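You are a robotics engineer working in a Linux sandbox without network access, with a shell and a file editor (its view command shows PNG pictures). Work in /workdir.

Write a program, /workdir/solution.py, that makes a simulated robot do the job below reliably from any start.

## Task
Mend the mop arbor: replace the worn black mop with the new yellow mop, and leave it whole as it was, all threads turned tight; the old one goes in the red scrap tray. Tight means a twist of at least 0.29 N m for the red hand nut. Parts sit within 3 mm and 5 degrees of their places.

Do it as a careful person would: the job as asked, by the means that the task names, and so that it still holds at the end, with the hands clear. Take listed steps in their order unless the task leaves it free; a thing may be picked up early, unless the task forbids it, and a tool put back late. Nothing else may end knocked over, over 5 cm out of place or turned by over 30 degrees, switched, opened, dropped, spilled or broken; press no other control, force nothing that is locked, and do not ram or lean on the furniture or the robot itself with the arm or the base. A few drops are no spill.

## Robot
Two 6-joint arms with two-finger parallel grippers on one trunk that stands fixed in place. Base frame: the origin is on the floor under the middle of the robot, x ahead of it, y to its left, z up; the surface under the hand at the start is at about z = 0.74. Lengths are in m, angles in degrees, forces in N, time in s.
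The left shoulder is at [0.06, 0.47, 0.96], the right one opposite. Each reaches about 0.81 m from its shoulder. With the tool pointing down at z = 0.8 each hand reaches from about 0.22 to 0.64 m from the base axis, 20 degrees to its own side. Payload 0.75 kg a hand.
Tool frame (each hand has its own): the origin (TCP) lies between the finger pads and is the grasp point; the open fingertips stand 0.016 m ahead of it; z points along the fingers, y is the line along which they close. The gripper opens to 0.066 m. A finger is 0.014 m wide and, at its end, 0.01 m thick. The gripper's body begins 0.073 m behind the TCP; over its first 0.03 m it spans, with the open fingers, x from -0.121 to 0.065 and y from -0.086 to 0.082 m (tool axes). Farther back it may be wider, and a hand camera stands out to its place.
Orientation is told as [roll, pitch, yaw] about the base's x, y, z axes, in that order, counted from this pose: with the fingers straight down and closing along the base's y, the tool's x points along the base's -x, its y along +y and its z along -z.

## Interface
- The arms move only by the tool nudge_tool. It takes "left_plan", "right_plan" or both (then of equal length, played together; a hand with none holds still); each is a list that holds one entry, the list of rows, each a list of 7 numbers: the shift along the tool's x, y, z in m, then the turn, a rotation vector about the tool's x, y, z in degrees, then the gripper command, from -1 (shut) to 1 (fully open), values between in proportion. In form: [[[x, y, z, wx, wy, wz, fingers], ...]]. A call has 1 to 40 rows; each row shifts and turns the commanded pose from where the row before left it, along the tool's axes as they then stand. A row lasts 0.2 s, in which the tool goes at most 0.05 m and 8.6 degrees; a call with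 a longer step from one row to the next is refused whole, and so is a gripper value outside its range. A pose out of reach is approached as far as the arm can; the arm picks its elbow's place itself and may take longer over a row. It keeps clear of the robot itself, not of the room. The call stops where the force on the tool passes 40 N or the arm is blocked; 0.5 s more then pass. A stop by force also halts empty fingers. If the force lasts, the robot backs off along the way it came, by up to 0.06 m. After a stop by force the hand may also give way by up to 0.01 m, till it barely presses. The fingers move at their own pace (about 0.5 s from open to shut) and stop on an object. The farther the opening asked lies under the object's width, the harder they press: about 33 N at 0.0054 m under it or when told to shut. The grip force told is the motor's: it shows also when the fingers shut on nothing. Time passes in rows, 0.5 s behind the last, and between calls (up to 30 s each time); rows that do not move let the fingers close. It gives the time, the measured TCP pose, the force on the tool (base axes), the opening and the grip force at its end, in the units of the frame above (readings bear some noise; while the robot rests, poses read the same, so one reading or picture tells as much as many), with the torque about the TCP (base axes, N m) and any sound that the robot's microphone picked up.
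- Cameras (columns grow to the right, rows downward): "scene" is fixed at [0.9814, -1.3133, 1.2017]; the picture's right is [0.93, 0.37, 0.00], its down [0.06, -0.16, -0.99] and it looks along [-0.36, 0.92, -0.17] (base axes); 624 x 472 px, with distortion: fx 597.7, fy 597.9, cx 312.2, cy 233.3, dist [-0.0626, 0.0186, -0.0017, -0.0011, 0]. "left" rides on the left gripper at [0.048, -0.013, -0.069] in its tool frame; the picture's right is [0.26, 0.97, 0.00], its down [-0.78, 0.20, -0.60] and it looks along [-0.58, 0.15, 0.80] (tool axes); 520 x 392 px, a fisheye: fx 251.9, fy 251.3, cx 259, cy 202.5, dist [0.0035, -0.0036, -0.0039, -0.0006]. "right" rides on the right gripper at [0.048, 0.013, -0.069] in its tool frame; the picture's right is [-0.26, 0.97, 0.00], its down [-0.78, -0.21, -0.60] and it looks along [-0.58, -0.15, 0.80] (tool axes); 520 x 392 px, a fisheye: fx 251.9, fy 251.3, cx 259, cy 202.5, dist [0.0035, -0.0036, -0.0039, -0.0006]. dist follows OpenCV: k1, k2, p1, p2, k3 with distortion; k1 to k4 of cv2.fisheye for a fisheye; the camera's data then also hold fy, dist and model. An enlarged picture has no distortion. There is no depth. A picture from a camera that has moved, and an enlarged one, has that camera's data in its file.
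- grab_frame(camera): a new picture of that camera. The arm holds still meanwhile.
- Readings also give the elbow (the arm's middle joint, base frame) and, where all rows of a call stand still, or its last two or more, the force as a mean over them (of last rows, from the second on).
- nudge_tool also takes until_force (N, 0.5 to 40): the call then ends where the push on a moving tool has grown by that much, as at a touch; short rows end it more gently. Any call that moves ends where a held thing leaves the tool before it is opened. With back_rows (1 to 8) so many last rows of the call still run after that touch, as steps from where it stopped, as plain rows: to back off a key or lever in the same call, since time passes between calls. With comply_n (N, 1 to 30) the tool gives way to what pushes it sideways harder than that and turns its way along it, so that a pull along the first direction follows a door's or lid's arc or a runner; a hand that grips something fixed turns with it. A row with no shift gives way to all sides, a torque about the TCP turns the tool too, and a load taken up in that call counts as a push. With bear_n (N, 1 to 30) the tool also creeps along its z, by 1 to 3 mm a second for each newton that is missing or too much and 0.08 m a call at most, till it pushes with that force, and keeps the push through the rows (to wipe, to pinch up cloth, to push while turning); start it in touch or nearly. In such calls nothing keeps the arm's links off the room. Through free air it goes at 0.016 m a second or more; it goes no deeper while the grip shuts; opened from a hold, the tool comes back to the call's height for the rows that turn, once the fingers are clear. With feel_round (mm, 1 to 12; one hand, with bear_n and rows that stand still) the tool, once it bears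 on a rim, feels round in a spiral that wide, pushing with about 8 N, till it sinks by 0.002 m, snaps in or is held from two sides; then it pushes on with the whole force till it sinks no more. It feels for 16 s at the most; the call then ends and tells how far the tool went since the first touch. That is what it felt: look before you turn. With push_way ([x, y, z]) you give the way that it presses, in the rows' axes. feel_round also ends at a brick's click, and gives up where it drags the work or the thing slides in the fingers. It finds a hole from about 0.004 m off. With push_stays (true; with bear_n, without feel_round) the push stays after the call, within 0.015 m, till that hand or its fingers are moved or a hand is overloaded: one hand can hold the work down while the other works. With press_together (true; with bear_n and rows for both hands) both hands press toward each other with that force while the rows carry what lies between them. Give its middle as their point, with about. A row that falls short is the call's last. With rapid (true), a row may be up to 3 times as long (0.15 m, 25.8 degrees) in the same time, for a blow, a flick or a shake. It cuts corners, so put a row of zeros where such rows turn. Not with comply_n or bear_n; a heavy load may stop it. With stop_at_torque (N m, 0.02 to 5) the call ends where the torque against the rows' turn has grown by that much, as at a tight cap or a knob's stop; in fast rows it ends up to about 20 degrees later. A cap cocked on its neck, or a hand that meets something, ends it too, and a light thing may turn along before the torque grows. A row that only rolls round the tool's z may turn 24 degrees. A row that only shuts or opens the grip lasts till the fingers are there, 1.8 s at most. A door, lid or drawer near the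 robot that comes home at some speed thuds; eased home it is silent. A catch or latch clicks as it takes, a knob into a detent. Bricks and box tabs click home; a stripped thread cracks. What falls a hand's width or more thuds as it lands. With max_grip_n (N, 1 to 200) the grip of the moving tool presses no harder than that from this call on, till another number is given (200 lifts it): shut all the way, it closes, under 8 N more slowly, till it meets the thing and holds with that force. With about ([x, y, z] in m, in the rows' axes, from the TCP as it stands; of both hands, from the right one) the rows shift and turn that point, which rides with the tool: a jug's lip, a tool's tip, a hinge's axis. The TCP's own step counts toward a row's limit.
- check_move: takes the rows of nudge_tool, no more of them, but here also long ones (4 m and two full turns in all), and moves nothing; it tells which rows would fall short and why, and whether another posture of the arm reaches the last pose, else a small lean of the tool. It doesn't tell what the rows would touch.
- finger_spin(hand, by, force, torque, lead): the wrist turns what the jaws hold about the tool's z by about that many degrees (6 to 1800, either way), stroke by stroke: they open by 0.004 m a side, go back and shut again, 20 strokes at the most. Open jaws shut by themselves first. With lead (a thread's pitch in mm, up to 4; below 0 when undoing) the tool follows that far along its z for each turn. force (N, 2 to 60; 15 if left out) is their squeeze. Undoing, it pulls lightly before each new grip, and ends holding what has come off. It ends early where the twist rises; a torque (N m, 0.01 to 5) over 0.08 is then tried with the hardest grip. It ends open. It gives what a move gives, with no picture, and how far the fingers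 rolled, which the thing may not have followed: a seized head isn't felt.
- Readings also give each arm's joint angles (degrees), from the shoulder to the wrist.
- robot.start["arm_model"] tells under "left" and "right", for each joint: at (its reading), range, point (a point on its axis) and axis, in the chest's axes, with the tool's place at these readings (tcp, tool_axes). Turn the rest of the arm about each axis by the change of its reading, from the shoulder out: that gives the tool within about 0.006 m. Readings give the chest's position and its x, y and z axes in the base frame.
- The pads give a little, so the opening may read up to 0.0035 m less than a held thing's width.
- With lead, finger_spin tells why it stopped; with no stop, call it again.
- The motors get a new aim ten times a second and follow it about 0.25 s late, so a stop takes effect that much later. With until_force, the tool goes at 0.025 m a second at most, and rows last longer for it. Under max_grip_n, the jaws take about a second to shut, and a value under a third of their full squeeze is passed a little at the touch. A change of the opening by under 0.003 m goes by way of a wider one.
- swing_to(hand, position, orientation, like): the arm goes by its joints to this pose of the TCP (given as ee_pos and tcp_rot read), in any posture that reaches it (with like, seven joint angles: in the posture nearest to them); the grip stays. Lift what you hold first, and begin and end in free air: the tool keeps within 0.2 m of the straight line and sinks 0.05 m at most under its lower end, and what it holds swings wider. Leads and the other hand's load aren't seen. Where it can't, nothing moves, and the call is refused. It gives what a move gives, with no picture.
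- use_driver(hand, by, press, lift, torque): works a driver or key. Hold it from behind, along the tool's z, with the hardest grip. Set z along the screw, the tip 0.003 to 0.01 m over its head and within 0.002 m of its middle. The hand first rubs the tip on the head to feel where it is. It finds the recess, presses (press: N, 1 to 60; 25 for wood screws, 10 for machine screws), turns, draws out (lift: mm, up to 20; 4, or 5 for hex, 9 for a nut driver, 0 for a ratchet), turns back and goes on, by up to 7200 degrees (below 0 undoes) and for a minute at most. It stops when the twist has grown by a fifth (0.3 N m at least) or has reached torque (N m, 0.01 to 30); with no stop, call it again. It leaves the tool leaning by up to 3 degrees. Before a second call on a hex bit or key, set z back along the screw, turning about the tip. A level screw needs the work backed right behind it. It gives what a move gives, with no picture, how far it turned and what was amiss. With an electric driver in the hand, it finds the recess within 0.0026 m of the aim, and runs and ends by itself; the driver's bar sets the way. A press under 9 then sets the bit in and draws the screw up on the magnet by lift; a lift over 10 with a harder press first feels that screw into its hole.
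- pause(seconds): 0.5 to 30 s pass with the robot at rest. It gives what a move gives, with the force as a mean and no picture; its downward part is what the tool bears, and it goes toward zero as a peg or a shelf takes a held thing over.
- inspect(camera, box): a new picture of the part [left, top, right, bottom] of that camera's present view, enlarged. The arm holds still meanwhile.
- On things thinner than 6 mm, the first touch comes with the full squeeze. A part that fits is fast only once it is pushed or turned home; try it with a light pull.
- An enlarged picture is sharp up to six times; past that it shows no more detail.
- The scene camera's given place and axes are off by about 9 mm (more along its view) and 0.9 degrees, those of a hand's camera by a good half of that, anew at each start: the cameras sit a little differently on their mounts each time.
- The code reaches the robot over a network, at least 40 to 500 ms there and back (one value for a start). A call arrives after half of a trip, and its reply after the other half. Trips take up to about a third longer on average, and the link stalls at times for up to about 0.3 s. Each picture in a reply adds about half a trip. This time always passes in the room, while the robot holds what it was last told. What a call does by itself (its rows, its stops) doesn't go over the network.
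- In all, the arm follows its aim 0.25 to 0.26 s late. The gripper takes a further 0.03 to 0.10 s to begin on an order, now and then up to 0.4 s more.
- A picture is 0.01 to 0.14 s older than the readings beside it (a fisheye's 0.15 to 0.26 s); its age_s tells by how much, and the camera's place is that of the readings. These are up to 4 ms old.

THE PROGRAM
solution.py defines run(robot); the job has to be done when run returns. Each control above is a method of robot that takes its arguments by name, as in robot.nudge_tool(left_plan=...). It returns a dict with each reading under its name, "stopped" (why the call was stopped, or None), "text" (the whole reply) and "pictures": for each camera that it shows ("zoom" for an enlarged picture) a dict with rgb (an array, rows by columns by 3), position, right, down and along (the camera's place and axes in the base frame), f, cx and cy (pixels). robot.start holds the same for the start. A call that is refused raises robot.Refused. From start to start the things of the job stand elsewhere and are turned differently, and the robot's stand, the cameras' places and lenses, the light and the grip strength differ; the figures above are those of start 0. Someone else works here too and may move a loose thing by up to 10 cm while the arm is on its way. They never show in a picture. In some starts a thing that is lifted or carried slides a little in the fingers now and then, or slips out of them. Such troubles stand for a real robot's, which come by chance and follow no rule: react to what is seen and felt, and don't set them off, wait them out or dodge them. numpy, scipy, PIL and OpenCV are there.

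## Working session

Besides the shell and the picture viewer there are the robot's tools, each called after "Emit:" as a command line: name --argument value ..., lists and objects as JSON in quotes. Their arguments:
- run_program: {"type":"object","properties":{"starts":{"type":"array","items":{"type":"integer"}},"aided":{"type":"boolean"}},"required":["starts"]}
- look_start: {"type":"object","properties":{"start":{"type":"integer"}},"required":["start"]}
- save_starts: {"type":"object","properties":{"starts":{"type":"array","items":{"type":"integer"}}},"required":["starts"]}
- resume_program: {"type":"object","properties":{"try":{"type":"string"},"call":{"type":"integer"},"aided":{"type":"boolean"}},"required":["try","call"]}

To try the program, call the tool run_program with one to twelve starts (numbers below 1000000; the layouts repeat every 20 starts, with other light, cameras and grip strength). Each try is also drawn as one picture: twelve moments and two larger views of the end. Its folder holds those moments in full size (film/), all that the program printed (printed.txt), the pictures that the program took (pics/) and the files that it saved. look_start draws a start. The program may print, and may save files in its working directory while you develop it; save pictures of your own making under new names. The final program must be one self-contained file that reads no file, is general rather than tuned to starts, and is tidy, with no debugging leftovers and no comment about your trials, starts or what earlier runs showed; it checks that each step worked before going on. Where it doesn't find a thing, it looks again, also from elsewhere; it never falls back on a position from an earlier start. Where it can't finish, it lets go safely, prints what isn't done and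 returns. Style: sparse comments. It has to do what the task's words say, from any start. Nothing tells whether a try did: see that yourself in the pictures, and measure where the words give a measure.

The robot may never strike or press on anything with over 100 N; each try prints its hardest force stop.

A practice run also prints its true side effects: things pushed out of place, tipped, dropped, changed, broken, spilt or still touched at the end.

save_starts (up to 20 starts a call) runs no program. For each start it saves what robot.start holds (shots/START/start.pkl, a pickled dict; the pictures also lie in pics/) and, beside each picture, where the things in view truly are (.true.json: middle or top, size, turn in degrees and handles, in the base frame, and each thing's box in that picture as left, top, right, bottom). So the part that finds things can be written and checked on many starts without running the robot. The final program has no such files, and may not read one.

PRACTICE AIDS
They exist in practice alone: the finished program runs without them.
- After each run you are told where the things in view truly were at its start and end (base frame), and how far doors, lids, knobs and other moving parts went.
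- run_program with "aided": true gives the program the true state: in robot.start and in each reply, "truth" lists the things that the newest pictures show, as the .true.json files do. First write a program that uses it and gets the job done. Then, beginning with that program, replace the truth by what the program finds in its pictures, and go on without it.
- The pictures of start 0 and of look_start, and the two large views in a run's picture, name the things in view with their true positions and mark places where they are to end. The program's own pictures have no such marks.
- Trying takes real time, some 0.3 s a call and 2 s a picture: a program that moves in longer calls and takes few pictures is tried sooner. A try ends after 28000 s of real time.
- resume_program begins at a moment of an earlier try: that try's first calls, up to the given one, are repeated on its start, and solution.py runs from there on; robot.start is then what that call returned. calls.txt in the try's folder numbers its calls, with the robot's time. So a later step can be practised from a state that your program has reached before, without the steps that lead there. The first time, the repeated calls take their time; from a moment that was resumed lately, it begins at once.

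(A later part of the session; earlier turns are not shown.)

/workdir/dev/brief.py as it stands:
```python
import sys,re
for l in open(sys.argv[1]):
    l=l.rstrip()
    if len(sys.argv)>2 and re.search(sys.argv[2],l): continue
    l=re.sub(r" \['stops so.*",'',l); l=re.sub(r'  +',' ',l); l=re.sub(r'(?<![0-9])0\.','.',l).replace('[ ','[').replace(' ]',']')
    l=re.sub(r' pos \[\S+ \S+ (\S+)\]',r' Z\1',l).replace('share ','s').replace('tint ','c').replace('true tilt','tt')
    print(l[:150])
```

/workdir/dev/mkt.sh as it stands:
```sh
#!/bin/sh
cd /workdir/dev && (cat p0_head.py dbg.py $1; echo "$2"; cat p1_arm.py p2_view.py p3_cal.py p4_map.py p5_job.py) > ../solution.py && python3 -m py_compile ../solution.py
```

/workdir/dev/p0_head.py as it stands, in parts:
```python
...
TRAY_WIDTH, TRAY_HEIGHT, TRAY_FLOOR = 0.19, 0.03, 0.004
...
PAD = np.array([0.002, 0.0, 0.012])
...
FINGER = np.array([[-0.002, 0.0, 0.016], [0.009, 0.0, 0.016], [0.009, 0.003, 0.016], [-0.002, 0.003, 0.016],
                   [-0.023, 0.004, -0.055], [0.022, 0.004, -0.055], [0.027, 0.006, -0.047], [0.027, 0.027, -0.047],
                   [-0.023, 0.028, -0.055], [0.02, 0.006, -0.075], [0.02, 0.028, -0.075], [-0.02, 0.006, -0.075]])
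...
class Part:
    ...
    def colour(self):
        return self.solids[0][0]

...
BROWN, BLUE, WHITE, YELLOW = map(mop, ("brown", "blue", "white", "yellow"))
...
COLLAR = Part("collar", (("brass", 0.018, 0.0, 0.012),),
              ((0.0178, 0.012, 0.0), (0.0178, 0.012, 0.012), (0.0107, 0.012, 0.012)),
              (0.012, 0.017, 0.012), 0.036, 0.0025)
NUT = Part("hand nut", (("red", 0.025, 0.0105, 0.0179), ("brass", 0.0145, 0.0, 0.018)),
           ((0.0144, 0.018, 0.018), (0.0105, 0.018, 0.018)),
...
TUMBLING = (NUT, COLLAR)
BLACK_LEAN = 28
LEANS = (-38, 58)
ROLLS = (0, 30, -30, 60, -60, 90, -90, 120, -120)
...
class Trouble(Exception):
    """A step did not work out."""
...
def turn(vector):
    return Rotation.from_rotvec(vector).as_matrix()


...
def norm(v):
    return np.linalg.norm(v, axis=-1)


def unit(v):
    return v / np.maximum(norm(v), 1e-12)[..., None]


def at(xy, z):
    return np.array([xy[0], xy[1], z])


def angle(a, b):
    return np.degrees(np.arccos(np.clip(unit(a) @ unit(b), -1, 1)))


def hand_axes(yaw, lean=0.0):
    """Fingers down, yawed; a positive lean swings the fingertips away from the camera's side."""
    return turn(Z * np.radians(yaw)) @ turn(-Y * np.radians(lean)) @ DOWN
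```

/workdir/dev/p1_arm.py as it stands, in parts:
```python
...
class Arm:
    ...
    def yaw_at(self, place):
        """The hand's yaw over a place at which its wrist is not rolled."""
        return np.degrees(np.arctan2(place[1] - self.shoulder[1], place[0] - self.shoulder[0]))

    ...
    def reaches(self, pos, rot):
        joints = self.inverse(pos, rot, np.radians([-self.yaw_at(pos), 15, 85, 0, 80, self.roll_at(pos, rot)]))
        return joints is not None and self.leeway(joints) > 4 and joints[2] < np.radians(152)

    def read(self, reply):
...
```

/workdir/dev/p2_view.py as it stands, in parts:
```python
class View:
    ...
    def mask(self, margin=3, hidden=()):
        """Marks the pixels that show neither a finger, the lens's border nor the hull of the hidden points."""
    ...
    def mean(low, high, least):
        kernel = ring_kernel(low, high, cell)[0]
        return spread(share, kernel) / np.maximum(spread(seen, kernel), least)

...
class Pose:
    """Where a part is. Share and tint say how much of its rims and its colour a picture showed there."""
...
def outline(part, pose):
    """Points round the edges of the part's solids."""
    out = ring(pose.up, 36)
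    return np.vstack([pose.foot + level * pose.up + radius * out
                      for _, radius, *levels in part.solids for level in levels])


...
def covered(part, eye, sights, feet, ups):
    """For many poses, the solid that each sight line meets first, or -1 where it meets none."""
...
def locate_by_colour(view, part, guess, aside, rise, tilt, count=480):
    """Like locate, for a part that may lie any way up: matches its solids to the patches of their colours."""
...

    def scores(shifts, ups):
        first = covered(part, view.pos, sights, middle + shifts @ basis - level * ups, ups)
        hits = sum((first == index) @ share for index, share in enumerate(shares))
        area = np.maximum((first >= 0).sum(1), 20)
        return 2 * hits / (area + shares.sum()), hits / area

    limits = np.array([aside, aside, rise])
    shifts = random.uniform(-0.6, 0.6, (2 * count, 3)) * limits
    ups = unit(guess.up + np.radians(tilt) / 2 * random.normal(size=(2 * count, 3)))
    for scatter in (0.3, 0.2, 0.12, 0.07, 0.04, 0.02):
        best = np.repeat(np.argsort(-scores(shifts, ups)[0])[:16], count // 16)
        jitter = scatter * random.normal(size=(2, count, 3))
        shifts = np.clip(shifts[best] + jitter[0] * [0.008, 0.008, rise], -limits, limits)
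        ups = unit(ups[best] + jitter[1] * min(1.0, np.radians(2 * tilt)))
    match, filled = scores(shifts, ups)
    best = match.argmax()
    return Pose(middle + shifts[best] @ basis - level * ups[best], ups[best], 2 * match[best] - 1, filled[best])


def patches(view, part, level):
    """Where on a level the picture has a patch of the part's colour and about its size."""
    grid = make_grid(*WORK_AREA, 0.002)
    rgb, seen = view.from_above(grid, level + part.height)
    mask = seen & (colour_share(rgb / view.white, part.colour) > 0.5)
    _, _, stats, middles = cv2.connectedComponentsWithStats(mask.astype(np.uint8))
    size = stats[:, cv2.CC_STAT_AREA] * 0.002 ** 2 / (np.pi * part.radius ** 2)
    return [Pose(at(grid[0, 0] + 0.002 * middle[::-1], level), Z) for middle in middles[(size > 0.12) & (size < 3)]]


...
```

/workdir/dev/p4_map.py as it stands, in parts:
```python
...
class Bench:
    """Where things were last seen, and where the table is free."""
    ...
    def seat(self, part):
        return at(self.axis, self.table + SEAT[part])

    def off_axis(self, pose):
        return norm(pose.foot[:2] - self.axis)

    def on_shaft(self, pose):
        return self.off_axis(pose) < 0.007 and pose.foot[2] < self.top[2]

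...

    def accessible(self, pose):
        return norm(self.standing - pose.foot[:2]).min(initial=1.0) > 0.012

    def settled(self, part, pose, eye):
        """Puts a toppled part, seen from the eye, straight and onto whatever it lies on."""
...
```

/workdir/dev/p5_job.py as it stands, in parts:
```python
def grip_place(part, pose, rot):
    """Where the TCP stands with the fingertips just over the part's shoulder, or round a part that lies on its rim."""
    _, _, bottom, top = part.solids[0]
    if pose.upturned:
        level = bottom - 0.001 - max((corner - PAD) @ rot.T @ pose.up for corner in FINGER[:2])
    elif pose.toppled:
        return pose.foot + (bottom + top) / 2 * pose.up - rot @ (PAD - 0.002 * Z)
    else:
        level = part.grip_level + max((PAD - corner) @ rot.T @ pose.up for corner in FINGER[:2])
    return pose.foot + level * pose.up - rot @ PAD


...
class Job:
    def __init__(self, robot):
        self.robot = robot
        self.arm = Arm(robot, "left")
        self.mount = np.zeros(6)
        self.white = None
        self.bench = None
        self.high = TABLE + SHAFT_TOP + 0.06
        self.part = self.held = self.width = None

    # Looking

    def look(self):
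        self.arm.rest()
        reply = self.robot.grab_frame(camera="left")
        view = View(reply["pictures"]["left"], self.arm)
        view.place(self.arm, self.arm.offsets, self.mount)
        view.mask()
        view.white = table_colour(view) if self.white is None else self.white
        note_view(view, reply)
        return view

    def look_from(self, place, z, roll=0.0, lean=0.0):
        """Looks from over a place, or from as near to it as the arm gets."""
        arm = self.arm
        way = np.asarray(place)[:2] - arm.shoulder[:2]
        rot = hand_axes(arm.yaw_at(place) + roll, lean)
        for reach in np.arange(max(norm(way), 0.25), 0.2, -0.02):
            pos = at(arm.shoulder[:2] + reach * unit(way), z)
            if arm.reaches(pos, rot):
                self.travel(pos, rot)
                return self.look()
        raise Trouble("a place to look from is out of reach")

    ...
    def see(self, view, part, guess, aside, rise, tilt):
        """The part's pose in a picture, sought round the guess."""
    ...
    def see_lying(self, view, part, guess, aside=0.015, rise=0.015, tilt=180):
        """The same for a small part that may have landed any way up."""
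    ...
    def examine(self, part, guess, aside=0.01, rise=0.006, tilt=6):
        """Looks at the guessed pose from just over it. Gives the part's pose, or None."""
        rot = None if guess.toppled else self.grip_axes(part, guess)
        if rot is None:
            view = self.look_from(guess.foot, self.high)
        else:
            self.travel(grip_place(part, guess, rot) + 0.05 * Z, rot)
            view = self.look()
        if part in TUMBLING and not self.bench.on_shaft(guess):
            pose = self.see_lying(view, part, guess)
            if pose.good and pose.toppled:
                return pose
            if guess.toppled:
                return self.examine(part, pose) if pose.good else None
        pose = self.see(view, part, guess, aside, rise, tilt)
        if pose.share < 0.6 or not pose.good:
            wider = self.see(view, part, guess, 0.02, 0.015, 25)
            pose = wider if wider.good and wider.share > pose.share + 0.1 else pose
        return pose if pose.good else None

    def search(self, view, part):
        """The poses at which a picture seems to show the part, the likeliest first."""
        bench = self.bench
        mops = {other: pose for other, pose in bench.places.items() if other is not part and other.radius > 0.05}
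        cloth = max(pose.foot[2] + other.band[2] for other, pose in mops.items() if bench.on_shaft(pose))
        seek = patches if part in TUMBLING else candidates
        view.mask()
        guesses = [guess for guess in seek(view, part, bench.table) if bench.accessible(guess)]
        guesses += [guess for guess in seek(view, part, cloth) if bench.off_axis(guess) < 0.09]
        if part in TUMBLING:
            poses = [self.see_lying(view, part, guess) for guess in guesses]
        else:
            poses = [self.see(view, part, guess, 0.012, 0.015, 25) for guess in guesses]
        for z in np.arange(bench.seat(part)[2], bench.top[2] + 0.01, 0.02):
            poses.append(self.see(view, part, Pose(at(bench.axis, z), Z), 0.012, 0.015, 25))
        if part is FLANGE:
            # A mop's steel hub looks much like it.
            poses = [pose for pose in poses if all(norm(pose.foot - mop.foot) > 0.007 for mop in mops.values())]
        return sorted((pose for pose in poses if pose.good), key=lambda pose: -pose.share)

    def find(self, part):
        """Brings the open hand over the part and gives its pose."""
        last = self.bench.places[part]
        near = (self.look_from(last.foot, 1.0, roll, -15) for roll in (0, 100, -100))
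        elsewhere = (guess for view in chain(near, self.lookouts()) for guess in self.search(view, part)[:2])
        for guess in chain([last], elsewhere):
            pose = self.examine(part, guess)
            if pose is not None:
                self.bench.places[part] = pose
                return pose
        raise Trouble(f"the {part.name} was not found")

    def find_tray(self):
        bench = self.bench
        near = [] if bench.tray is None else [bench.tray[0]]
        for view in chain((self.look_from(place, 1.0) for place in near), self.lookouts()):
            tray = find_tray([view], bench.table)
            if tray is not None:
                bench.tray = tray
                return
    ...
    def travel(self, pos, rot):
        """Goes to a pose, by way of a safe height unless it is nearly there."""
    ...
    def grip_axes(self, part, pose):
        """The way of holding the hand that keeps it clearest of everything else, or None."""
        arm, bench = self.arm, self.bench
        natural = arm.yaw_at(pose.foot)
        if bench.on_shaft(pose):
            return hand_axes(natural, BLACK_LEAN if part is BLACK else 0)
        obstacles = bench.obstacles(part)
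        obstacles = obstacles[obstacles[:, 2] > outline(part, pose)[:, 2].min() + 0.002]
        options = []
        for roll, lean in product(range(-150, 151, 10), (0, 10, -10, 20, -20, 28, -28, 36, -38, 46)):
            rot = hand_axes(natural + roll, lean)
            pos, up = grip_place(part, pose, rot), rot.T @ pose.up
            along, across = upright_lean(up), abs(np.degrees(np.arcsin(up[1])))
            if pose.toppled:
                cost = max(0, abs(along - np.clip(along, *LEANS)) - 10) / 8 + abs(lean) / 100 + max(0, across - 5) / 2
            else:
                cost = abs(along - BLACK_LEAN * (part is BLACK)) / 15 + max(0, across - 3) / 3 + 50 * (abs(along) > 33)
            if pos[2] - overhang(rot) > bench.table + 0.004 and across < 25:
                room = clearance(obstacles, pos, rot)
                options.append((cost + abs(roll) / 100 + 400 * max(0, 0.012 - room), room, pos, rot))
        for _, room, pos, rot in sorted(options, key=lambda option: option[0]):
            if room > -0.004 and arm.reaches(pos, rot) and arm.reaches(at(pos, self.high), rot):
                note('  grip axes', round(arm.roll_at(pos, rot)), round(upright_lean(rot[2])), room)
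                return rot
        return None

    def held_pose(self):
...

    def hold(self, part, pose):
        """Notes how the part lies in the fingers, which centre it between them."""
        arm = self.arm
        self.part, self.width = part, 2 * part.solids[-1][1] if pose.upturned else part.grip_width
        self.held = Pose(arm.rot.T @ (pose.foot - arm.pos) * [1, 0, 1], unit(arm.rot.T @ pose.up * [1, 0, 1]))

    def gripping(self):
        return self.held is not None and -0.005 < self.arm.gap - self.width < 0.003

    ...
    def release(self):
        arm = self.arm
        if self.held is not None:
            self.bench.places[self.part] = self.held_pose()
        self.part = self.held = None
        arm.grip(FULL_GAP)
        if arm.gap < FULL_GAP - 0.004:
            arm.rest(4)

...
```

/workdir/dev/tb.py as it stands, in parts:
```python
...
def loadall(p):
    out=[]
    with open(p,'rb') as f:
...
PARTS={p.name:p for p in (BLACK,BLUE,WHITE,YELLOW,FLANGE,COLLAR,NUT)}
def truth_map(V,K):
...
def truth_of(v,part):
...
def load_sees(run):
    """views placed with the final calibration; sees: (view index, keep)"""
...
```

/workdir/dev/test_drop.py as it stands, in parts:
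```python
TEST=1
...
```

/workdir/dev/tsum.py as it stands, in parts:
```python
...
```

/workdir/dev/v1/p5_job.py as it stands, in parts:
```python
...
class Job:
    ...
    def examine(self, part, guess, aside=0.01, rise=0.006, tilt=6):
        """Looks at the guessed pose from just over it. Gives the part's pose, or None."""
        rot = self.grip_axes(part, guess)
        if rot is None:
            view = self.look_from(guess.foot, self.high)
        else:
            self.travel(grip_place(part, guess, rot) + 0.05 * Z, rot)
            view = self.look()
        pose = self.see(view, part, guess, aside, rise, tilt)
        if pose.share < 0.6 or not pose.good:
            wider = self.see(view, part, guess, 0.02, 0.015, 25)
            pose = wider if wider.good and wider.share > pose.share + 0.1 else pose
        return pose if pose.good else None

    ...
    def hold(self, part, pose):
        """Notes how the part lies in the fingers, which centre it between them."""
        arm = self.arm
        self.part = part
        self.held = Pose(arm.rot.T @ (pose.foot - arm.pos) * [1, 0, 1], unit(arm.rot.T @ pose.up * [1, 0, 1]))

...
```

View /tmp/m.png

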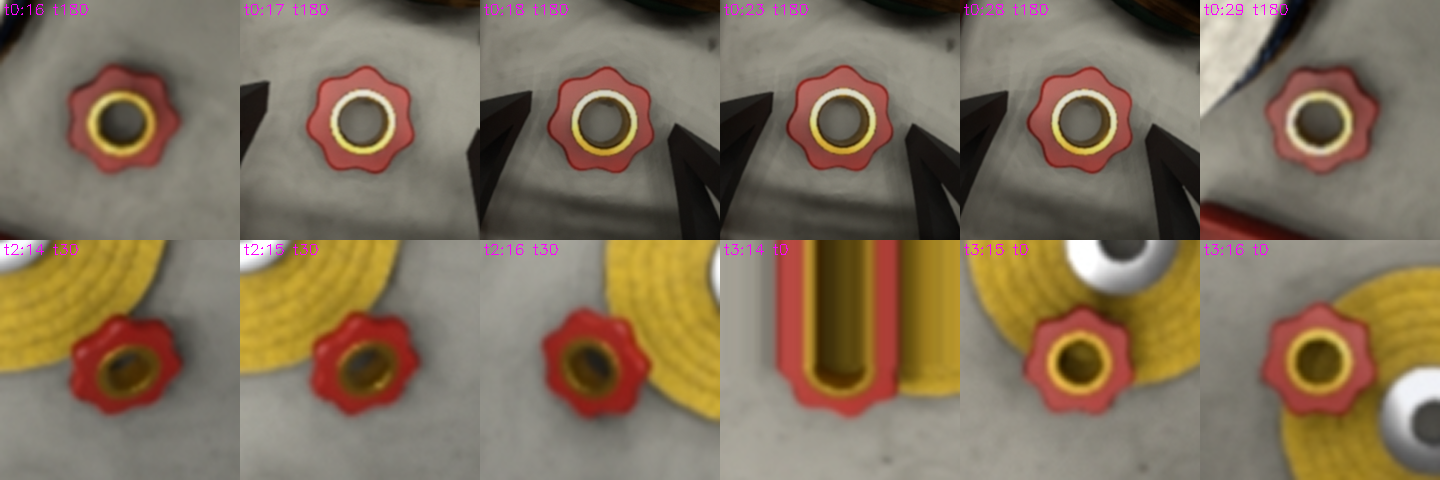

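```bash
cd /workdir/dev; cat > ed.py <<'E'
def sub(f,a,b,n=1):
    s=open(f).read(); assert s.count(a)==n,(f,a,s.count(a))
    open(f,'w').write(s.replace(a,b))
def between(f,a,b,new):
    s=open(f).read(); i=s.index(a); j=s.index(b,i); open(f,'w').write(s[:i]+new+s[j:])
E
python3 - <<'E'
from ed import *
sub('p0_head.py','LEANS = (-38, 58)','LEANS = (-45, 58)')
f='p2_view.py'
between(f,'    def scores(shifts, ups):','def patches(','''    def scores(shifts, ups):
        first = covered(part, view.pos, sights, middle + shifts @ basis - level * ups, ups)
        areas = np.array([(first == index).sum(1) for index in range(len(shares))]) + 1.0
        hits = np.array([(first == index) @ share for index, share in enumerate(shares)]) + 0.5
        filled = hits / areas
        return 2 * hits[0] / (areas[0] + shares[0].sum() + 10) - 0.2 * (1 - filled[1:]).sum(0), filled[0]

    limits = np.array([aside, aside, rise])
    shifts = random.uniform(-0.6, 0.6, (2 * count, 3)) * limits
    ups = unit(guess.up + np.radians(tilt) / 2 * random.normal(size=(2 * count, 3)))
    for scatter in (0.3, 0.2, 0.12, 0.07, 0.04, 0.02):
        # Poses with the top towards the camera and away from it look alike, so the best of both kinds are kept.
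        order = np.argsort(-scores(shifts, ups)[0])
        facing = (ups @ sight)[order] < 0
        best = np.resize(np.r_[order[facing][:8], order[~facing][:8]], count)
        jitter = scatter * random.normal(size=(2, count, 3))
        shifts = np.clip(shifts[best] + jitter[0] * [0.008, 0.008, rise], -limits, limits)
        ups = unit(ups[best] + jitter[1] * min(1.0, np.radians(2 * tilt)))
    match, filled = scores(shifts, ups)
    best = match.argmax()
    return Pose(middle + shifts[best] @ basis - level * ups[best], ups[best], 2 * match[best] - 1, filled[best])


''')
f='p4_map.py'
sub(f,'''    def accessible(self, pose):''','''    def lookalikes(self, part):
        """The outlines of the larger things that have a small part's colour."""
        if part is COLLAR:
            return [outline(other, self.places[other])[::9] for other in (YELLOW, BROWN)]
        if self.tray is None:
            return []
        middle, yaw = self.tray
        corners = np.array(list(product((-0.5, 0.5), (-0.5, 0.5), (0, 1)))) * [TRAY_WIDTH, TRAY_WIDTH, TRAY_HEIGHT]
        return [at(middle, self.table) + corners @ turn(yaw * Z).T]

    def accessible(self, pose):''')
sub(f,"self.places[other])[::9]","self.places[other])[::3]")
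f='p5_job.py'
sub(f,'''    _, _, bottom, top = part.solids[0]
    if pose.upturned:
        level = bottom - 0.001 - max((corner - PAD) @ rot.T @ pose.up for corner in FINGER[:2])
    elif pose.toppled:
        return pose.foot + (bottom + top) / 2 * pose.up - rot @ (PAD - 0.002 * Z)
    else:
        level = part.grip_level + max((PAD - corner) @ rot.T @ pose.up for corner in FINGER[:2])
    return pose.foot + level * pose.up - rot @ PAD
''','''    foot, up, level = pose.foot, pose.up, part.grip_level
    if pose.upturned:
        foot, up, level = foot + part.height * up, -up, 0.002
    elif pose.toppled:
        return foot + np.mean(part.solids[0][2:]) * up - rot @ (PAD - 0.002 * Z)
    depth = max((PAD - corner) @ rot.T @ up for corner in FINGER[:2])
    return foot + (level + depth) * up - rot @ PAD
''')
sub(f,"        self.part = self.held = self.width = None\n\n    # Looking","        self.part = self.held = None\n        self.fallen = set()\n\n    # Looking")
sub(f,"        self.part, self.width = part, 2 * part.solids[-1][1] if pose.upturned else part.grip_width\n","        self.part = part\n")
sub(f,"self.arm.gap - self.width","self.arm.gap - self.part.grip_width")
sub(f,"        view.mask()\n        pose = locate_by_colour","        view.mask(3, self.bench.lookalikes(part))\n        pose = locate_by_colour")
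between(f,"        rot = None if guess.toppled else","        pose = self.see(view, part, guess, aside, rise, tilt)",'''        rot = self.grip_axes(part, guess)
        if rot is None:
            view = self.look_from(guess.foot, self.high)
        else:
            self.travel(grip_place(part, guess, rot) + 0.05 * Z, rot)
            view = self.look()
''')
sub(f,'''    def search(self, view, part):''','''    def examine_sidelong(self, part, guess):
        """Looks at a small part from the side, which shows what way up it lies. Gives its pose, or None."""
        arm = self.arm
        for roll in (0, 80, -80, 130, -130):
            yaw = arm.yaw_at(guess.foot) + roll
            pos, rot = at(guess.foot - 0.15 * turn(Z * np.radians(yaw)) @ X, self.high), hand_axes(yaw, 15)
            if norm((pos - arm.shoulder)[:2]) > 0.22 and arm.reaches(pos, rot):
                self.travel(pos, rot)
                pose = self.see_lying(self.look(), part, guess)
                if pose.good or pose.tint < 0.2:
                    return pose if pose.good else None
        return None

    def search(self, view, part):''')
between(f,"        seek = patches if","        for z in np.arange(bench.seat(part)[2]",'''
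        def guesses(seek):
            return ([guess for guess in seek(view, part, bench.table) if bench.accessible(guess)]
                    + [guess for guess in seek(view, part, cloth) if bench.off_axis(guess) < 0.09])

        view.mask()
        poses = [self.see(view, part, guess, 0.012, 0.015, 25) for guess in guesses(candidates)]
        if part in TUMBLING:
            view.mask(3, bench.lookalikes(part))
            poses += [self.see_lying(view, part, guess) for guess in guesses(patches)]
''')
between(f,"        for guess in chain([last], elsewhere):","        raise Trouble(f\"the {part.name} was not found\")",'''        for guess in chain([last], elsewhere):
            pose = None
            if part in TUMBLING and not bench.on_shaft(guess) and (part in self.fallen or guess is not last):
                pose = self.examine_sidelong(part, guess)
            if pose is not None and pose.toppled:
                self.fallen.add(part)
            elif pose is not None or not guess.toppled:
                pose = self.examine(part, pose or guess)
            if pose is not None:
                if not pose.toppled:
                    self.fallen.discard(part)
                bench.places[part] = pose
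                return pose
''')
sub(f,'''        last = self.bench.places[part]
        near =''','''        bench = self.bench
        last = bench.places[part]
        near =''')
sub(f,'''        arm = self.arm
        if self.held is not None:
            self.bench.places[self.part] = self.held_pose()
''','''        arm, bench = self.arm, self.bench
        if self.held is not None:
            pose = self.held_pose()
            if not self.gripping() and bench.off_axis(pose) > BROWN.radius:
                pose.foot[2] = min(pose.foot[2], bench.table + self.part.height * pose.toppled)
            if not self.gripping() or pose.tilt > 15:
                self.fallen.add(self.part)
            bench.places[self.part] = pose
''')
sub(f,"28, -28, 36, -38, 46)","28, -28, 36, -35, 46)")
E
cat > t17.py <<'E'
from t15 import *
ims=[]
for a in sys.argv[1:]:
    run,name,ns=a.split(':'); arm,V,S,K=load_sees(run); M=truth_map([V[i] for i in range(9)],K); part=[p for n,p in PARTS.items() if name in n][0]; t=None
    b=Bench([V[i] for i in range(11)],K['table'],K['axis'],K['new'])
    for n in map(int,ns.split(',')):
        v=V[n]; t=truth_of(v,part) or t; c=M(t['centre']); v.mask(3,b.lookalikes(part))
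        for g in patches(v,part,K['table']):
            if norm(g.foot-c)>0.06: continue
            p=b.settled(part,locate_by_colour(v,part,g,0.015,0.015,180),v.pos)
            print(run,n,'obl %.0f'%angle(v.pos-c,Z),'err',((p.foot+part.height/2*p.up-c)*1000).round(1),'tilt %.0f/%d s %.2f c %.2f'%(p.tilt,t['tilt'],p.share,p.tint))
E
OMP_NUM_THREADS=1 python3 t17.py 022_start0:nut:15,16,17,30,31,34,38,39 022_start2:nut:14,15,16,17,18 022_start3:nut:15,16,17,18,19 021_start9:nut:17,21,22,23,26
```

```text
022_start0 15 obl 20 err [1.1 0.7 0. ] tilt 180/180 s 0.77 c 0.88
022_start0 16 obl 10 err [0.7 0.6 0. ] tilt 180/180 s 0.79 c 0.88
022_start0 17 obl 4 err [-0.2  1.4  0. ] tilt 180/180 s 0.62 c 0.90
022_start0 30 obl 7 err [0.6 0.3 0. ] tilt 180/180 s 0.70 c 0.87
022_start0 31 obl 10 err [0.1 0.7 0. ] tilt 180/180 s 0.77 c 0.87
022_start0 34 obl 43 err [-1.4 -1.7  0. ] tilt 180/180 s 0.63 c 0.90
022_start0 38 obl 8 err [-0.2  0.8  0. ] tilt 180/180 s 0.77 c 0.88
022_start0 39 obl 27 err [1.7 0.1 0. ] tilt 180/180 s 0.68 c 0.89
022_start2 14 obl 10 err [-0.2  1.2  1.7] tilt 35/30 s 0.62 c 0.75
022_start2 15 obl 5 err [-0.3  1.1  1.6] tilt 35/30 s 0.56 c 0.73
022_start2 16 obl 7 err [-0.   0.9  2.1] tilt 39/30 s 0.56 c 0.72
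022_start2 17 obl 5 err [-0.8  1.4  1.5] tilt 33/30 s 0.55 c 0.72
022_start2 18 obl 24 err [-0.3 -0.3  1.2] tilt 31/30 s 0.52 c 0.73
022_start3 15 obl 12 err [ 1.7 -0.2  0. ] tilt 180/0 s 0.76 c 0.83
022_start3 16 obl 7 err [0.6 0.6 0. ] tilt 180/0 s 0.75 c 0.84
022_start3 17 obl 9 err [ 0.4 -1.6  0. ] tilt 180/0 s 0.79 c 0.88
022_start3 18 obl 9 err [0.3 0.3 0. ] tilt 180/0 s 0.69 c 0.78
022_start3 19 obl 32 err [  3.2  12.3 -12. ] tilt 180/0 s 0.49 c 0.73
021_start9 17 obl 11 err [-1.4  1.6 -1. ] tilt 90/90 s 0.62 c 0.94
021_start9 21 obl 21 err [-1.   0.5 -1. ] tilt 90/90 s 0.51 c 0.83
021_start9 22 obl 37 err [-0.2  0.  -1. ] tilt 90/90 s 0.68 c 0.89
021_start9 23 obl 45 err [-1.6 -2.9 -1. ] tilt 90/90 s 0.55 c 0.90
021_start9 26 obl 44 err [-2.7 -1.1 -1. ] tilt 90/90 s 0.60 c 0.89
```

```bash
cd /workdir/dev; sed -i 's/("red", 0.025, 0.0105, 0.0179), ("brass", 0.0145, 0.0, 0.018)/("red", 0.024, 0.0105, 0.0179), ("brass", 0.0148, 0.0, 0.018)/' p0_head.py; OMP_NUM_THREADS=1 python3 t17.py 022_start0:nut:15,16,17,30,31,34,38,39 022_start3:nut:15,16,17,18,19 | cut -c1-90; sh mkt.sh test_drop.py "PLAN=[(NUT,4),(COLLAR,3)]; SPAN=(0.3,0.9); TILT=(25,50)"
```

```text
022_start0 15 obl 20 err [1.  0.6 0. ] tilt 180/180 s 0.76 c 0.93
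022_start0 16 obl 10 err [0.9 0.7 0. ] tilt 180/180 s 0.76 c 0.89
022_start0 17 obl 4 err [0.1 0.8 0.5] tilt 2/180 s 0.60 c 0.88
022_start0 30 obl 7 err [-0.2  1.   0.7] tilt 3/180 s 0.69 c 0.87
022_start0 31 obl 10 err [0.6 0.7 0. ] tilt 180/180 s 0.75 c 0.92
022_start0 34 obl 43 err [-1.4 -1.6  0. ] tilt 180/180 s 0.62 c 0.95
022_start0 38 obl 8 err [-0.6  0.7  0.9] tilt 3/180 s 0.77 c 0.87
022_start0 39 obl 27 err [0.6 0.7 0. ] tilt 180/180 s 0.64 c 0.94
022_start3 15 obl 12 err [ 1.8 -0.2  0. ] tilt 180/0 s 0.78 c 0.89
022_start3 16 obl 7 err [1.1 0.6 0. ] tilt 180/0 s 0.77 c 0.89
022_start3 17 obl 9 err [ 1.1 -0.   2.6] tilt 11/0 s 0.80 c 0.88
022_start3 18 obl 9 err [0.5 0.9 0. ] tilt 180/0 s 0.72 c 0.84
022_start3 19 obl 32 err [  3.3  12.2 -12. ] tilt 180/0 s 0.50 c 0.78
```

Emit:
run_program --starts '[0,2,3,4]' --aided true

```text
start 0: the program ran to its end; ended at 681 s after 373 calls; force stops 0; side effects: none; picture: runs/023_start0/film.png
truly, at the start (base frame, m): brown arbor mop middle [0.347, 0.126, 0.781], turned -45.0 degrees; new yellow mop middle [0.302, 0.445, 0.751], turned -168.0 degrees; blue arbor mop middle [0.347, 0.126, 0.825], turned -45.0 degrees; white arbor mop middle [0.347, 0.126, 0.847], turned -45.0 degrees; steel clamp flange middle [0.347, 0.126, 0.864], turned -45.0 degrees; brass collar middle [0.347, 0.126, 0.876], turned -45.0 degrees; red hand nut middle [0.347, 0.126, 0.891], turned -45.0 degrees; worn black mop middle [0.347, 0.126, 0.803], turned -45.0 degrees; red scrap tray top [0.587, 0.084, 0.744], turned -45.0 degrees; red scrap tray middle [0.587, 0.084, 0.755], turned -45.0 degrees
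truly, at the end (base frame, m): brown arbor mop middle [0.347, 0.126, 0.781], turned -45.0 degrees; new yellow mop middle [0.302, 0.445, 0.751], turned -168.0 degrees; blue arbor mop middle [0.347, 0.126, 0.825], turned -45.0 degrees; white arbor mop middle [0.347, 0.126, 0.847], turned -45.0 degrees; steel clamp flange middle [0.347, 0.126, 0.864], turned -45.0 degrees; brass collar middle [0.347, 0.126, 0.876], turned -45.0 degrees; red hand nut middle [0.445, 0.394, 0.765], turned 47.0 degrees; worn black mop middle [0.347, 0.126, 0.803], turned -45.0 degrees; red scrap tray top [0.587, 0.084, 0.744], turned -45.0 degrees; leaflet middle [0.642, 0.47, 0.873], turned -41.0 degrees; red scrap tray middle [0.587, 0.084, 0.755], turned -45.0 degrees
failed the fingers did not get round the hand nut

start 2: the program ran to its end; ended at 554 s after 329 calls; force stops 0; side effects: none; picture: runs/023_start2/film.png
truly, at the start (base frame, m): brown arbor mop middle [0.347, 0.126, 0.781], turned -45.0 degrees; new yellow mop middle [0.305, 0.416, 0.751], turned -149.0 degrees; blue arbor mop middle [0.347, 0.126, 0.825], turned -45.0 degrees; white arbor mop middle [0.347, 0.126, 0.847], turned -45.0 degrees; steel clamp flange middle [0.347, 0.126, 0.864], turned -45.0 degrees; brass collar middle [0.347, 0.126, 0.876], turned -45.0 degrees; red hand nut middle [0.347, 0.126, 0.891], turned -45.0 degrees; worn black mop middle [0.347, 0.126, 0.803], turned -45.0 degrees; red scrap tray top [0.587, 0.084, 0.744], turned -45.0 degrees; leaflet middle [0.658, 0.448, 0.873], turned -44.0 degrees; red scrap tray middle [0.587, 0.084, 0.755], turned -45.0 degrees
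truly, at the end (base frame, m): brown arbor mop middle [0.347, 0.126, 0.781], turned -45.0 degrees; new yellow mop middle [0.305, 0.416, 0.751], turned -149.0 degrees; blue arbor mop middle [0.347, 0.126, 0.825], turned -45.0 degrees; white arbor mop middle [0.347, 0.126, 0.847], turned -45.0 degrees; steel clamp flange middle [0.347, 0.126, 0.864], turned -45.0 degrees; brass collar middle [0.347, 0.126, 0.876], turned -45.0 degrees; red hand nut middle [0.475, 0.292, 0.749], turned -43.0 degrees; worn black mop middle [0.347, 0.126, 0.803], turned -45.0 degrees; red scrap tray top [0.587, 0.084, 0.744], turned -45.0 degrees; leaflet middle [0.658, 0.448, 0.873], turned -44.0 degrees; red scrap tray middle [0.587, 0.084, 0.755], turned -45.0 degrees
failed a pose is out of reach

start 3: the program ran to its end; ended at 781 s after 501 calls; force stops 0; side effects: arbor nut was dropped, not set down; picture: runs/023_start3/film.png
truly, at the start (base frame, m): brown arbor mop middle [0.347, 0.176, 0.781], turned -45.0 degrees; new yellow mop middle [0.316, 0.401, 0.751], turned 146.0 degrees; blue arbor mop middle [0.347, 0.176, 0.825], turned -45.0 degrees; white arbor mop middle [0.347, 0.176, 0.847], turned -45.0 degrees; steel clamp flange middle [0.347, 0.176, 0.864], turned -45.0 degrees; brass collar middle [0.347, 0.176, 0.876], turned -45.0 degrees; red hand nut middle [0.347, 0.176, 0.891], turned -45.0 degrees; worn black mop middle [0.347, 0.176, 0.803], turned -45.0 degrees; red scrap tray top [0.587, 0.134, 0.744], turned -45.0 degrees; leaflet middle [0.667, 0.497, 0.873], turned -45.0 degrees
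truly, at the end (base frame, m): brown arbor mop middle [0.347, 0.176, 0.781], turned -45.0 degrees; new yellow mop middle [0.316, 0.401, 0.751], turned 146.0 degrees; blue arbor mop middle [0.347, 0.176, 0.825], turned -45.0 degrees; white arbor mop middle [0.347, 0.176, 0.847], turned -45.0 degrees; steel clamp flange middle [0.347, 0.176, 0.864], turned -45.0 degrees; brass collar middle [0.347, 0.176, 0.876], turned -45.0 degrees; red hand nut middle [0.19, 0.486, 0.749], turned 61.0 degrees; worn black mop middle [0.347, 0.176, 0.803], turned -45.0 degrees; red scrap tray top [0.587, 0.134, 0.744], turned -45.0 degrees; leaflet middle [0.667, 0.497, 0.873], turned -45.0 degrees; red scrap tray middle [0.587, 0.134, 0.755], turned -45.0 degrees
failed the hand cannot get at the hand nut

start 4: the program ran to its end; ended at 1535 s after 860 calls; force stops 0; side effects: arbor nut was dropped, not set down; picture: runs/023_start4/film.png
truly, at the start (base frame, m): brown arbor mop middle [0.347, 0.176, 0.781], turned -45.0 degrees; new yellow mop middle [0.286, 0.357, 0.751], turned -11.0 degrees; blue arbor mop middle [0.347, 0.176, 0.825], turned -45.0 degrees; white arbor mop middle [0.347, 0.176, 0.847], turned -45.0 degrees; steel clamp flange middle [0.347, 0.176, 0.864], turned -45.0 degrees; brass collar middle [0.347, 0.176, 0.876], turned -45.0 degrees; red hand nut middle [0.347, 0.176, 0.891], turned -45.0 degrees; worn black mop middle [0.347, 0.176, 0.803], turned -45.0 degrees; red scrap tray top [0.587, 0.134, 0.744], turned -45.0 degrees; leaflet middle [0.637, 0.509, 0.873], turned -43.0 degrees
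truly, at the end (base frame, m): brown arbor mop middle [0.346, 0.176, 0.781], turned -36.0 degrees; new yellow mop middle [0.286, 0.357, 0.751], turned -11.0 degrees; blue arbor mop middle [0.347, 0.177, 0.825], turned -29.0 degrees; white arbor mop middle [0.347, 0.177, 0.847], turned -27.0 degrees; steel clamp flange middle [0.347, 0.177, 0.864], turned -27.0 degrees; brass collar middle [0.347, 0.177, 0.876], turned -27.0 degrees; red hand nut middle [0.433, 0.239, 0.749], turned -59.0 degrees; worn black mop middle [0.346, 0.175, 0.803], turned -35.0 degrees; red scrap tray top [0.587, 0.134, 0.744], turned -45.0 degrees; red scrap tray middle [0.587, 0.134, 0.755], turned -45.0 degrees; leaflet middle [0.639, 0.51, 0.873], turned -44.0 degrees
failed the hand nut is not where it was
```

```bash
cd /workdir/dev; python3 tsum.py 023; python3 brief.py ../runs/023_start0/out.txt '^spot|^==' | sed -n '14,62p' | cut -c1-125
```

```text
# 023_start0t0 
 14 hand nut 0 [0.3759 0.2571] 38: t180 P [51 fingers did not get round ] P t90 [72  is not where it was] [79 fingers did not get round ] [86 fingers did not get round ] [94  is not where it was] [101 fingers did not get round ] [108 fingers did not get round ] [115 fingers did not get round ] [123  is not where it was] [130 fingers did not get round ] FAILED 
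# 023_start2t0 
 15 hand nut 0 [0.3191 0.4819] -48: t180 P [46 fingers did not get round ] P [81  is not where it was] [83 a pose is out of reach] [85 a pose is out of reach] [87 a pose is out of reach] [89 a pose is out of reach] [99  is not where it was] [101 a pose is out of reach] [103 a pose is out of reach] [105 a pose is out of reach] FAILED 
# 023_start3t0 
 14 hand nut 0 [0.3205 0.407 ] 35: t180 P P [57 fingers did not get round ] P t90 P t0 RECOVE t1 
 94 hand nut 1 [0.3378 0.5627] -29: t0 t4 P t0 RECOVE t1 
 133 hand nut 2 [0.3252 0.4836] -46: t180 [144 hand cannot get at ] [149 hand cannot get at ] [154 hand cannot get at ] [159 hand cannot get at ] [164 hand cannot get at ] [169 hand cannot get at ] [174 hand cannot get at ] [179 hand cannot get at ] [184 hand cannot get at ] [189 hand cannot get at ] [194 hand cannot get at ] [199 hand cannot get at ] FAILED 
# 023_start4t0 
 15 hand nut 0 [0.3752 0.4648] 44: t180 [30  is not where it was] [40  is not where it was] [50  is not where it was] [63 fingers did not get round ] [73  is not where it was] [83  is not where it was] [96 fingers did not get round ] [109 fingers did not get round ] [122 fingers did not get round ] P t90 P t0 RECOVE 
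 163 hand nut 1 [0.3084 0.4644] -40: t0 t6 P t0 RECOVE t1 
 197 hand nut 2 [0.3603 0.404 ] 29: t180 [222  is not where it was] [232  is not where it was] [242  is not where it was] [252  is not where it was] [262  is not where it was] [272  is not where it was] [282  is not where it was] [292  is not where it was] [302  is not where it was] [312  is not where it was] [322  is not where it was] [332  is not where it was] FAILED 
DROP hand nut 0 [.3759 .2571] 38
 seec 14 hand nut [.3847 .2378 .9516] tilt 34.0 s-1.34 c.00 moved [.1 -12.6 7.6] err [-42.5 32.8 212.7] tt 180
 grip axes -10 36 1.0
 see 15 hand nut [.3858 .2539 .9557] tilt 37.6 s.21 c.43 moved [1.2 3.5 11.8] err [-48.9 49.8 216.5] tt 180
 see 15 hand nut [.3926 .2486 .9491] tilt 30.7 s.27 c.59 moved [8. -1.9 5.1] err [-40.6 44.4 210.5] tt 180
 see 16 hand nut [.4309 .2081 .7337] tilt 2.9 s.72 c.97 moved [.9 .1 -3.6] err [.2 -.4 -3.6] tt 180
 see 16 hand nut [.3039 .4414 .7339] tilt 19.4 s.42 c.00 moved [-.1 -4.6 -3.5] err [-127.6 236.1 -4.] tt 180
 see 16 hand nut [.3383 .1269 .8615] tilt 22.8 s.43 c.00 moved [.3 -5.1 16.1] err [-91.2 -78.3 123.4] tt 180
 seec 16 hand nut [.4319 .2079 .7553] tilt 180.0 s.71 c.91 moved [4.2 -2.9 18.] err [.7 -.4 .] tt 180
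 see 16 hand nut [.3504 .1455 .8915] tilt 24.0 s.45 c.00 moved [2.7 21.8 12.2] err [-83.7 -60.6 153.4] tt 180
 see 16 hand nut [.3345 .1465 .9133] tilt 30.3 s.42 c.00 moved [-13.2 22.8 13.9] err [-98.5 -65.9 174.7] tt 180
 seec 17 hand nut [.4334 .2063 .7553] tilt 180.0 s.68 c.95 moved [2.5 -1.8 21.6] err [2.3 -1.9 .] tt 180
 grip axes -51 46 .0125
 seec 18 hand nut [.4317 .2063 .7553] tilt 180.0 s.66 c.98 moved [-1.8 -. .] err [.5 -2. .] tt 180
 seec 19 hand nut [.4322 .1984 .7553] tilt 180.0 s.51 c.97 moved [.6 -7.9 .] err [1.1 -9.8 .] tt 180
down [.8 -7.5 .] t 199.1 Z.7569 z [3.5 -41.2] F [-2.1 .8 -1.5] gap .0662 q6 -139
 seec 20 hand nut [.4321 .1993 .7553] tilt 180.0 s.42 c.97 moved [-.1 .9 .] err [1. -8.9 .] tt 180
down [.3 1.9 .6] t 205.3 Z.7563 z [3.2 -41.1] F [-2. 1.1 -1.1] gap .0662 q6 -137
gripped t 208.5 Z.7571 z [3.3 -41.3] F [.4 1.5 .4] gap .0483 q6 -137
 set down (np.float64(3.9), 90, np.float64(24.0)) -133.7535
placed [.9 .3 -.9] t 232.7 Z.7702 z [12.8 -16.1] F [-4.7 -5.7 2.2] gap .0462 q6 60
 seec 23 hand nut [.4004 .6961 .7653] tilt 106.1 s-.25 c.52 moved [25.1 -35.6 -.1] err [-10.4 10.9 16.5] tt 180
 seec 24 hand nut [.4071 .6879 .7557] tilt 68.1 s-.61 c.24 moved [31.9 -43.8 -9.8] err [-2.4 3.4 12.7] tt 180
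 seec 25 hand nut [.4064 .6898 .7553] tilt 180.0 s.65 c.91 moved [31.1 -41.9 -10.1] err [1.5 -1.6 .] tt 180
 seec 27 hand nut [.4063 .6929 .7553] tilt 180.0 s.59 c.89 moved [-.1 3.1 .] err [1.4 1.5 .] tt 180
 grip axes 0 36 .0153
 seec 28 hand nut [.4048 .6936 .7553] tilt 180.0 s.65 c.92 moved [-1.5 .7 .] err [-.1 2.2 .] tt 180
 seec 29 hand nut [.4104 .6971 .7553] tilt 180.0 s.48 c.85 moved [5.6 3.6 .] err [5.5 5.7 .] tt 180
down [4. 4. -.1] t 286.6 Z.7577 z [28.4 18.1] F [-2.4 -2.1 -.7] gap .0659 q6 1
 seec 30 hand nut [.4078 .6956 .7553] tilt 180.0 s.48 c.89 moved [-2.6 -1.5 .] err [2.9 4.2 .] tt 180
down [-4.9 -3.7 -1.] t 293.0 Z.7586 z [28.8 18.6] F [1.1 1.6 -1.9] gap .0659 q6 0
 seec 31 hand nut [.4107 .698 .7553] tilt 180.0 s.48 c.88 moved [2.9 2.3 .] err [5.8 6.6 .] tt 180
down [4.5 2.5 .4] t 299.1 Z.7572 z [28. 18.2] F [-1.4 .2 -4.1] gap .0659 q6 0
TROUBLE the fingers did not get round the hand nut 301.9 [.4023 .6907 .7702]
 seec 32 hand nut [.4066 .6933 .7553] tilt 180.0 s.61 c.89 moved [.3 .4 .] err [1.8 1.9 .] tt 180
 seec 34 hand nut [.4053 .6925 .7553] tilt 180.0 s.56 c.87 moved [-1.3 -.8 .] err [.5 1.1 .] tt 180
 grip axes 0 36 .0159
 seec 35 hand nut [.4053 .6943 .7553] tilt 180.0 s.62 c.89 moved [. 1.8 .] err [.5 2.9 .] tt 180
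 seec 36 hand nut [.4103 .6968 .7553] tilt 180.0 s.51 c.89 moved [5. 2.5 .] err [5.5 5.4 .] tt 180
down [4.3 1.2 -.6] t 338.0 Z.7582 z [28. 18.3] F [-.3 -.8 -2.2] gap .0659 q6 0
 seec 37 hand nut [.4106 .6971 .7553] tilt 180.0 s.48 c.90 moved [.3 .3 .] err [5.8 5.7 .] tt 180
down [-1.1 -.6 .4] t 344.4 Z.7572 z [28.4 18.3] F [-2. -2.7 -.5] gap .0659 q6 0
gripped t 348.7 Z.7579 z [28.6 18.3] F [-2.5 -.9 -.3] gap .049 q6 1
 set down (np.float64(.9153715596561915), -30, np.float64(.0)) -143.6316
placed [.7 -.1 -.4] t 370.1 Z.7769 z [-30.3 27.] F [-9.5 3.5 3.4] gap .0485 q6 -18
 seec 40 hand nut [.4562 .3836 .7613] tilt 90.0 s.59 c.77 moved [12. 1.4 -11.7] err [2.3 -1.6 -1.] tt 90
 seec 42 hand nut [.4557 .3833 .7613] tilt 90.0 s.61 c.80 moved [-.5 -.2 .] err [2. -1.7 -1.] tt 90
 grip axes -31 36 .0056
 seec 43 hand nut [.455 .3839 .7613] tilt 90.0 s.49 c.68 moved [-.7 .6 .] err [1.3 -1. -1.] tt 90
```

```bash
cd /workdir/dev; python3 brief.py ../runs/023_start2/out.txt | sed -n '70,87p' | cut -c1-135; echo; python3 brief.py ../runs/023_start4/out.txt | sed -n '20,30p;214,232p' | cut -c1-135; python3 - <<'E'
from tb import *
for r in ('023_start4','023_start0','023_start2','023_start3'):
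    D=loadall(f'/workdir/runs/{r}/sends.pkl'); print(r,[(round(d['t']),round(norm(d['F'])),(d['pos']*100).round().astype(int).tolist()) for d in D if norm(d['F'])>14][:14])
E
```

```text
 seec 42 hand nut [.4731 .2919 .7557] tilt 180.0 s.77 c.89 moved [-.2 2.6 18.] err [.8 1.7 .] tt 180
 see 42 hand nut [.3696 .1577 .9241] tilt 21.7 s.57 c.00 moved [26. 33. 44.4] err [-99.6 -131.5 185.7] tt 180
 see 42 hand nut [.3441 .1248 .9001] tilt .1 s.00 c.00 moved [.5 .1 .4] err [-128.3 -165.3 162.4] tt 180
 seec 43 hand nut [.4767 .2909 .7557] tilt 180.0 s.64 c.93 moved [4.4 1.3 14.2] err [4.4 .8 .] tt 180
spot hand nut [.417 .669 .7377]
 seec 45 hand nut [.4765 .2903 .7557] tilt 180.0 s.67 c.95 moved [-.3 -.6 .] err [4.1 .2 .] tt 180
 grip axes 0 46 .0294
 seec 46 hand nut [.4767 .29 .7557] tilt 180.0 s.65 c.96 moved [.2 -.3 .] err [4.3 -.1 .] tt 180
 seec 47 hand nut [.4878 .2881 .7557] tilt 180.0 s.52 c.99 moved [11.1 -2. .] err [15.4 -2.1 .] tt 180
down [8.6 -1.4 -1.3] t 436.2 Z.7586 z [38. -16.4] F [-1.1 1.3 -2.9] gap .0661 q6 0
 seec 48 hand nut [.484 .2898 .7557] tilt 180.0 s.36 c.97 moved [-3.8 1.7 .] err [11.6 -.3 .] tt 180
TROUBLE the hand nut is not where it was 442.5 [.482 .2901 .7577]
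== hand nut 4 451.9
TROUBLE a pose is out of reach 451.9 [.4805 .2902 .8957]
== hand nut 5 459.1
TROUBLE a pose is out of reach 459.1 [.4826 .2887 .9038]
== hand nut 6 464.8
TROUBLE a pose is out of reach 464.8 [.4837 .2887 .9105]

 see 15 hand nut [.2764 .3498 .7079] tilt 16.6 s.45 c.00 moved [-5.6 -4.2 -30.5] err [-183.3 -160.3 -30.9] tt 180
 seec 15 hand nut [.4591 .5083 .7565] tilt 180.0 s.68 c.93 moved [7.2 3. 18.] err [.3 .6 .] tt 180
 see 15 hand nut [.3441 .1745 .8804] tilt .6 s.00 c.00 moved [-.3 . -.] err [-114.7 -333.2 142.] tt 180
 see 15 hand nut [.3441 .1745 .9004] tilt .6 s.00 c.00 moved [-.3 . -.] err [-114.7 -333.2 162.] tt 180
 seec 16 hand nut [.4598 .5084 .7565] tilt 180.0 s.63 c.94 moved [.7 .1 .] err [1. .7 .] tt 180
 grip axes 41 46 .0113
 seec 17 hand nut [.4592 .5106 .7565] tilt 180.0 s.68 c.97 moved [-.7 2.2 .] err [.3 2.9 .] tt 180
 seec 18 hand nut [.4664 .5208 .7565] tilt 180.0 s.56 c.99 moved [7.2 10.2 .] err [7.6 13.1 .] tt 180
down [7.8 10.1 1.3] t 198.7 Z.7568 z [28.9 29.4] F [-1.9 .6 -3.6] gap .0659 q6 156
 seec 19 hand nut [.4572 .5064 .7565] tilt 180.0 s.40 c.98 moved [-9.2 -14.3 .] err [-1.6 -1.2 .] tt 180
TROUBLE the hand nut is not where it was 205.2 [.4629 .5148 .76]
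 see 112 hand nut [.3442 .1745 .8806] tilt .6 s.00 c.00 moved [-.2 . .1] err [-86.6 -62.3 142.1] tt 180
 see 112 hand nut [.3443 .1745 .9005] tilt .2 s.00 c.00 moved [-.1 . .] err [-86.6 -62.4 162.] tt 180
 seec 113 hand nut [.4323 .2358 .7565] tilt 180.0 s.67 c.96 moved [.5 -1.5 26.3] err [1.4 -1. .] tt 180
 grip axes -81 46 .0136
 seec 114 hand nut [.4298 .235 .7565] tilt 180.0 s.66 c.96 moved [-2.5 -.9 .] err [-1.1 -1.9 .] tt 180
 seec 115 hand nut [.4258 .2222 .7565] tilt 180.0 s.59 c.99 moved [-4. -12.8 .] err [-5.1 -14.7 .] tt 180
down [-7. -11.8 -.4] t 976.4 Z.7584 z [-14.9 -38.3] F [-1. .2 -1.9] gap .0659 q6 -136
 seec 116 hand nut [.4286 .2334 .7565] tilt 180.0 s.35 c.98 moved [2.8 11.2 .] err [-2.2 -3.5 .] tt 180
TROUBLE the hand nut is not where it was 983.0 [.4271 .2287 .757]
== hand nut 1 989.7
 seec 117 hand nut [.4325 .2363 .7565] tilt 180.0 s.63 c.95 moved [.2 .5 .] err [1.7 -.6 .] tt 180
spot hand nut [.408 .732 .7385]
 seec 119 hand nut [.432 .2362 .7565] tilt 180.0 s.65 c.96 moved [-.5 -.1 .] err [1.1 -.7 .] tt 180
 grip axes -81 46 .0137
 seec 120 hand nut [.4299 .2352 .7565] tilt 180.0 s.67 c.97 moved [-2. -1. .] err [-.9 -1.7 .] tt 180
 seec 121 hand nut [.4267 .2225 .7565] tilt 180.0 s.61 c.98 moved [-3.2 -12.7 .] err [-4.2 -14.4 .] tt 180
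down [-1.8 -12.2 -.1] t 1025.5 Z.7582 z [-15.7 -38.3] F [-3.4 .1 -.4] gap .0659 q6 -137
 seec 122 hand nut [.4283 .2329 .7565] tilt 180.0 s.36 c.98 moved [1.6 10.4 .] err [-2.6 -3.9 .] tt 180
TROUBLE the hand nut is not where it was 1032.1 [.4317 .2288 .7577]
023_start4 [(9, 15, [39, 13, 105]), (10, 14, [39, 13, 105]), (114, 25, [35, 18, 91]), (128, 28, [35, 18, 91])]
023_start0 [(9, 15, [39, 13, 105]), (121, 23, [35, 13, 91])]
023_start2 [(9, 16, [39, 13, 105]), (121, 22, [34, 12, 91]), (202, 16, [22, 44, 76]), (360, 16, [49, 26, 95]), (370, 15, [50, 26, 77]), (375, 17, [50, 26, 96]), (398, 17, [50, 25, 100])]
023_start3 [(8, 18, [38, 13, 105]), (112, 23, [34, 17, 91]), (220, 14, [44, 76, 96]), (228, 15, [26, 91, 96])]
```

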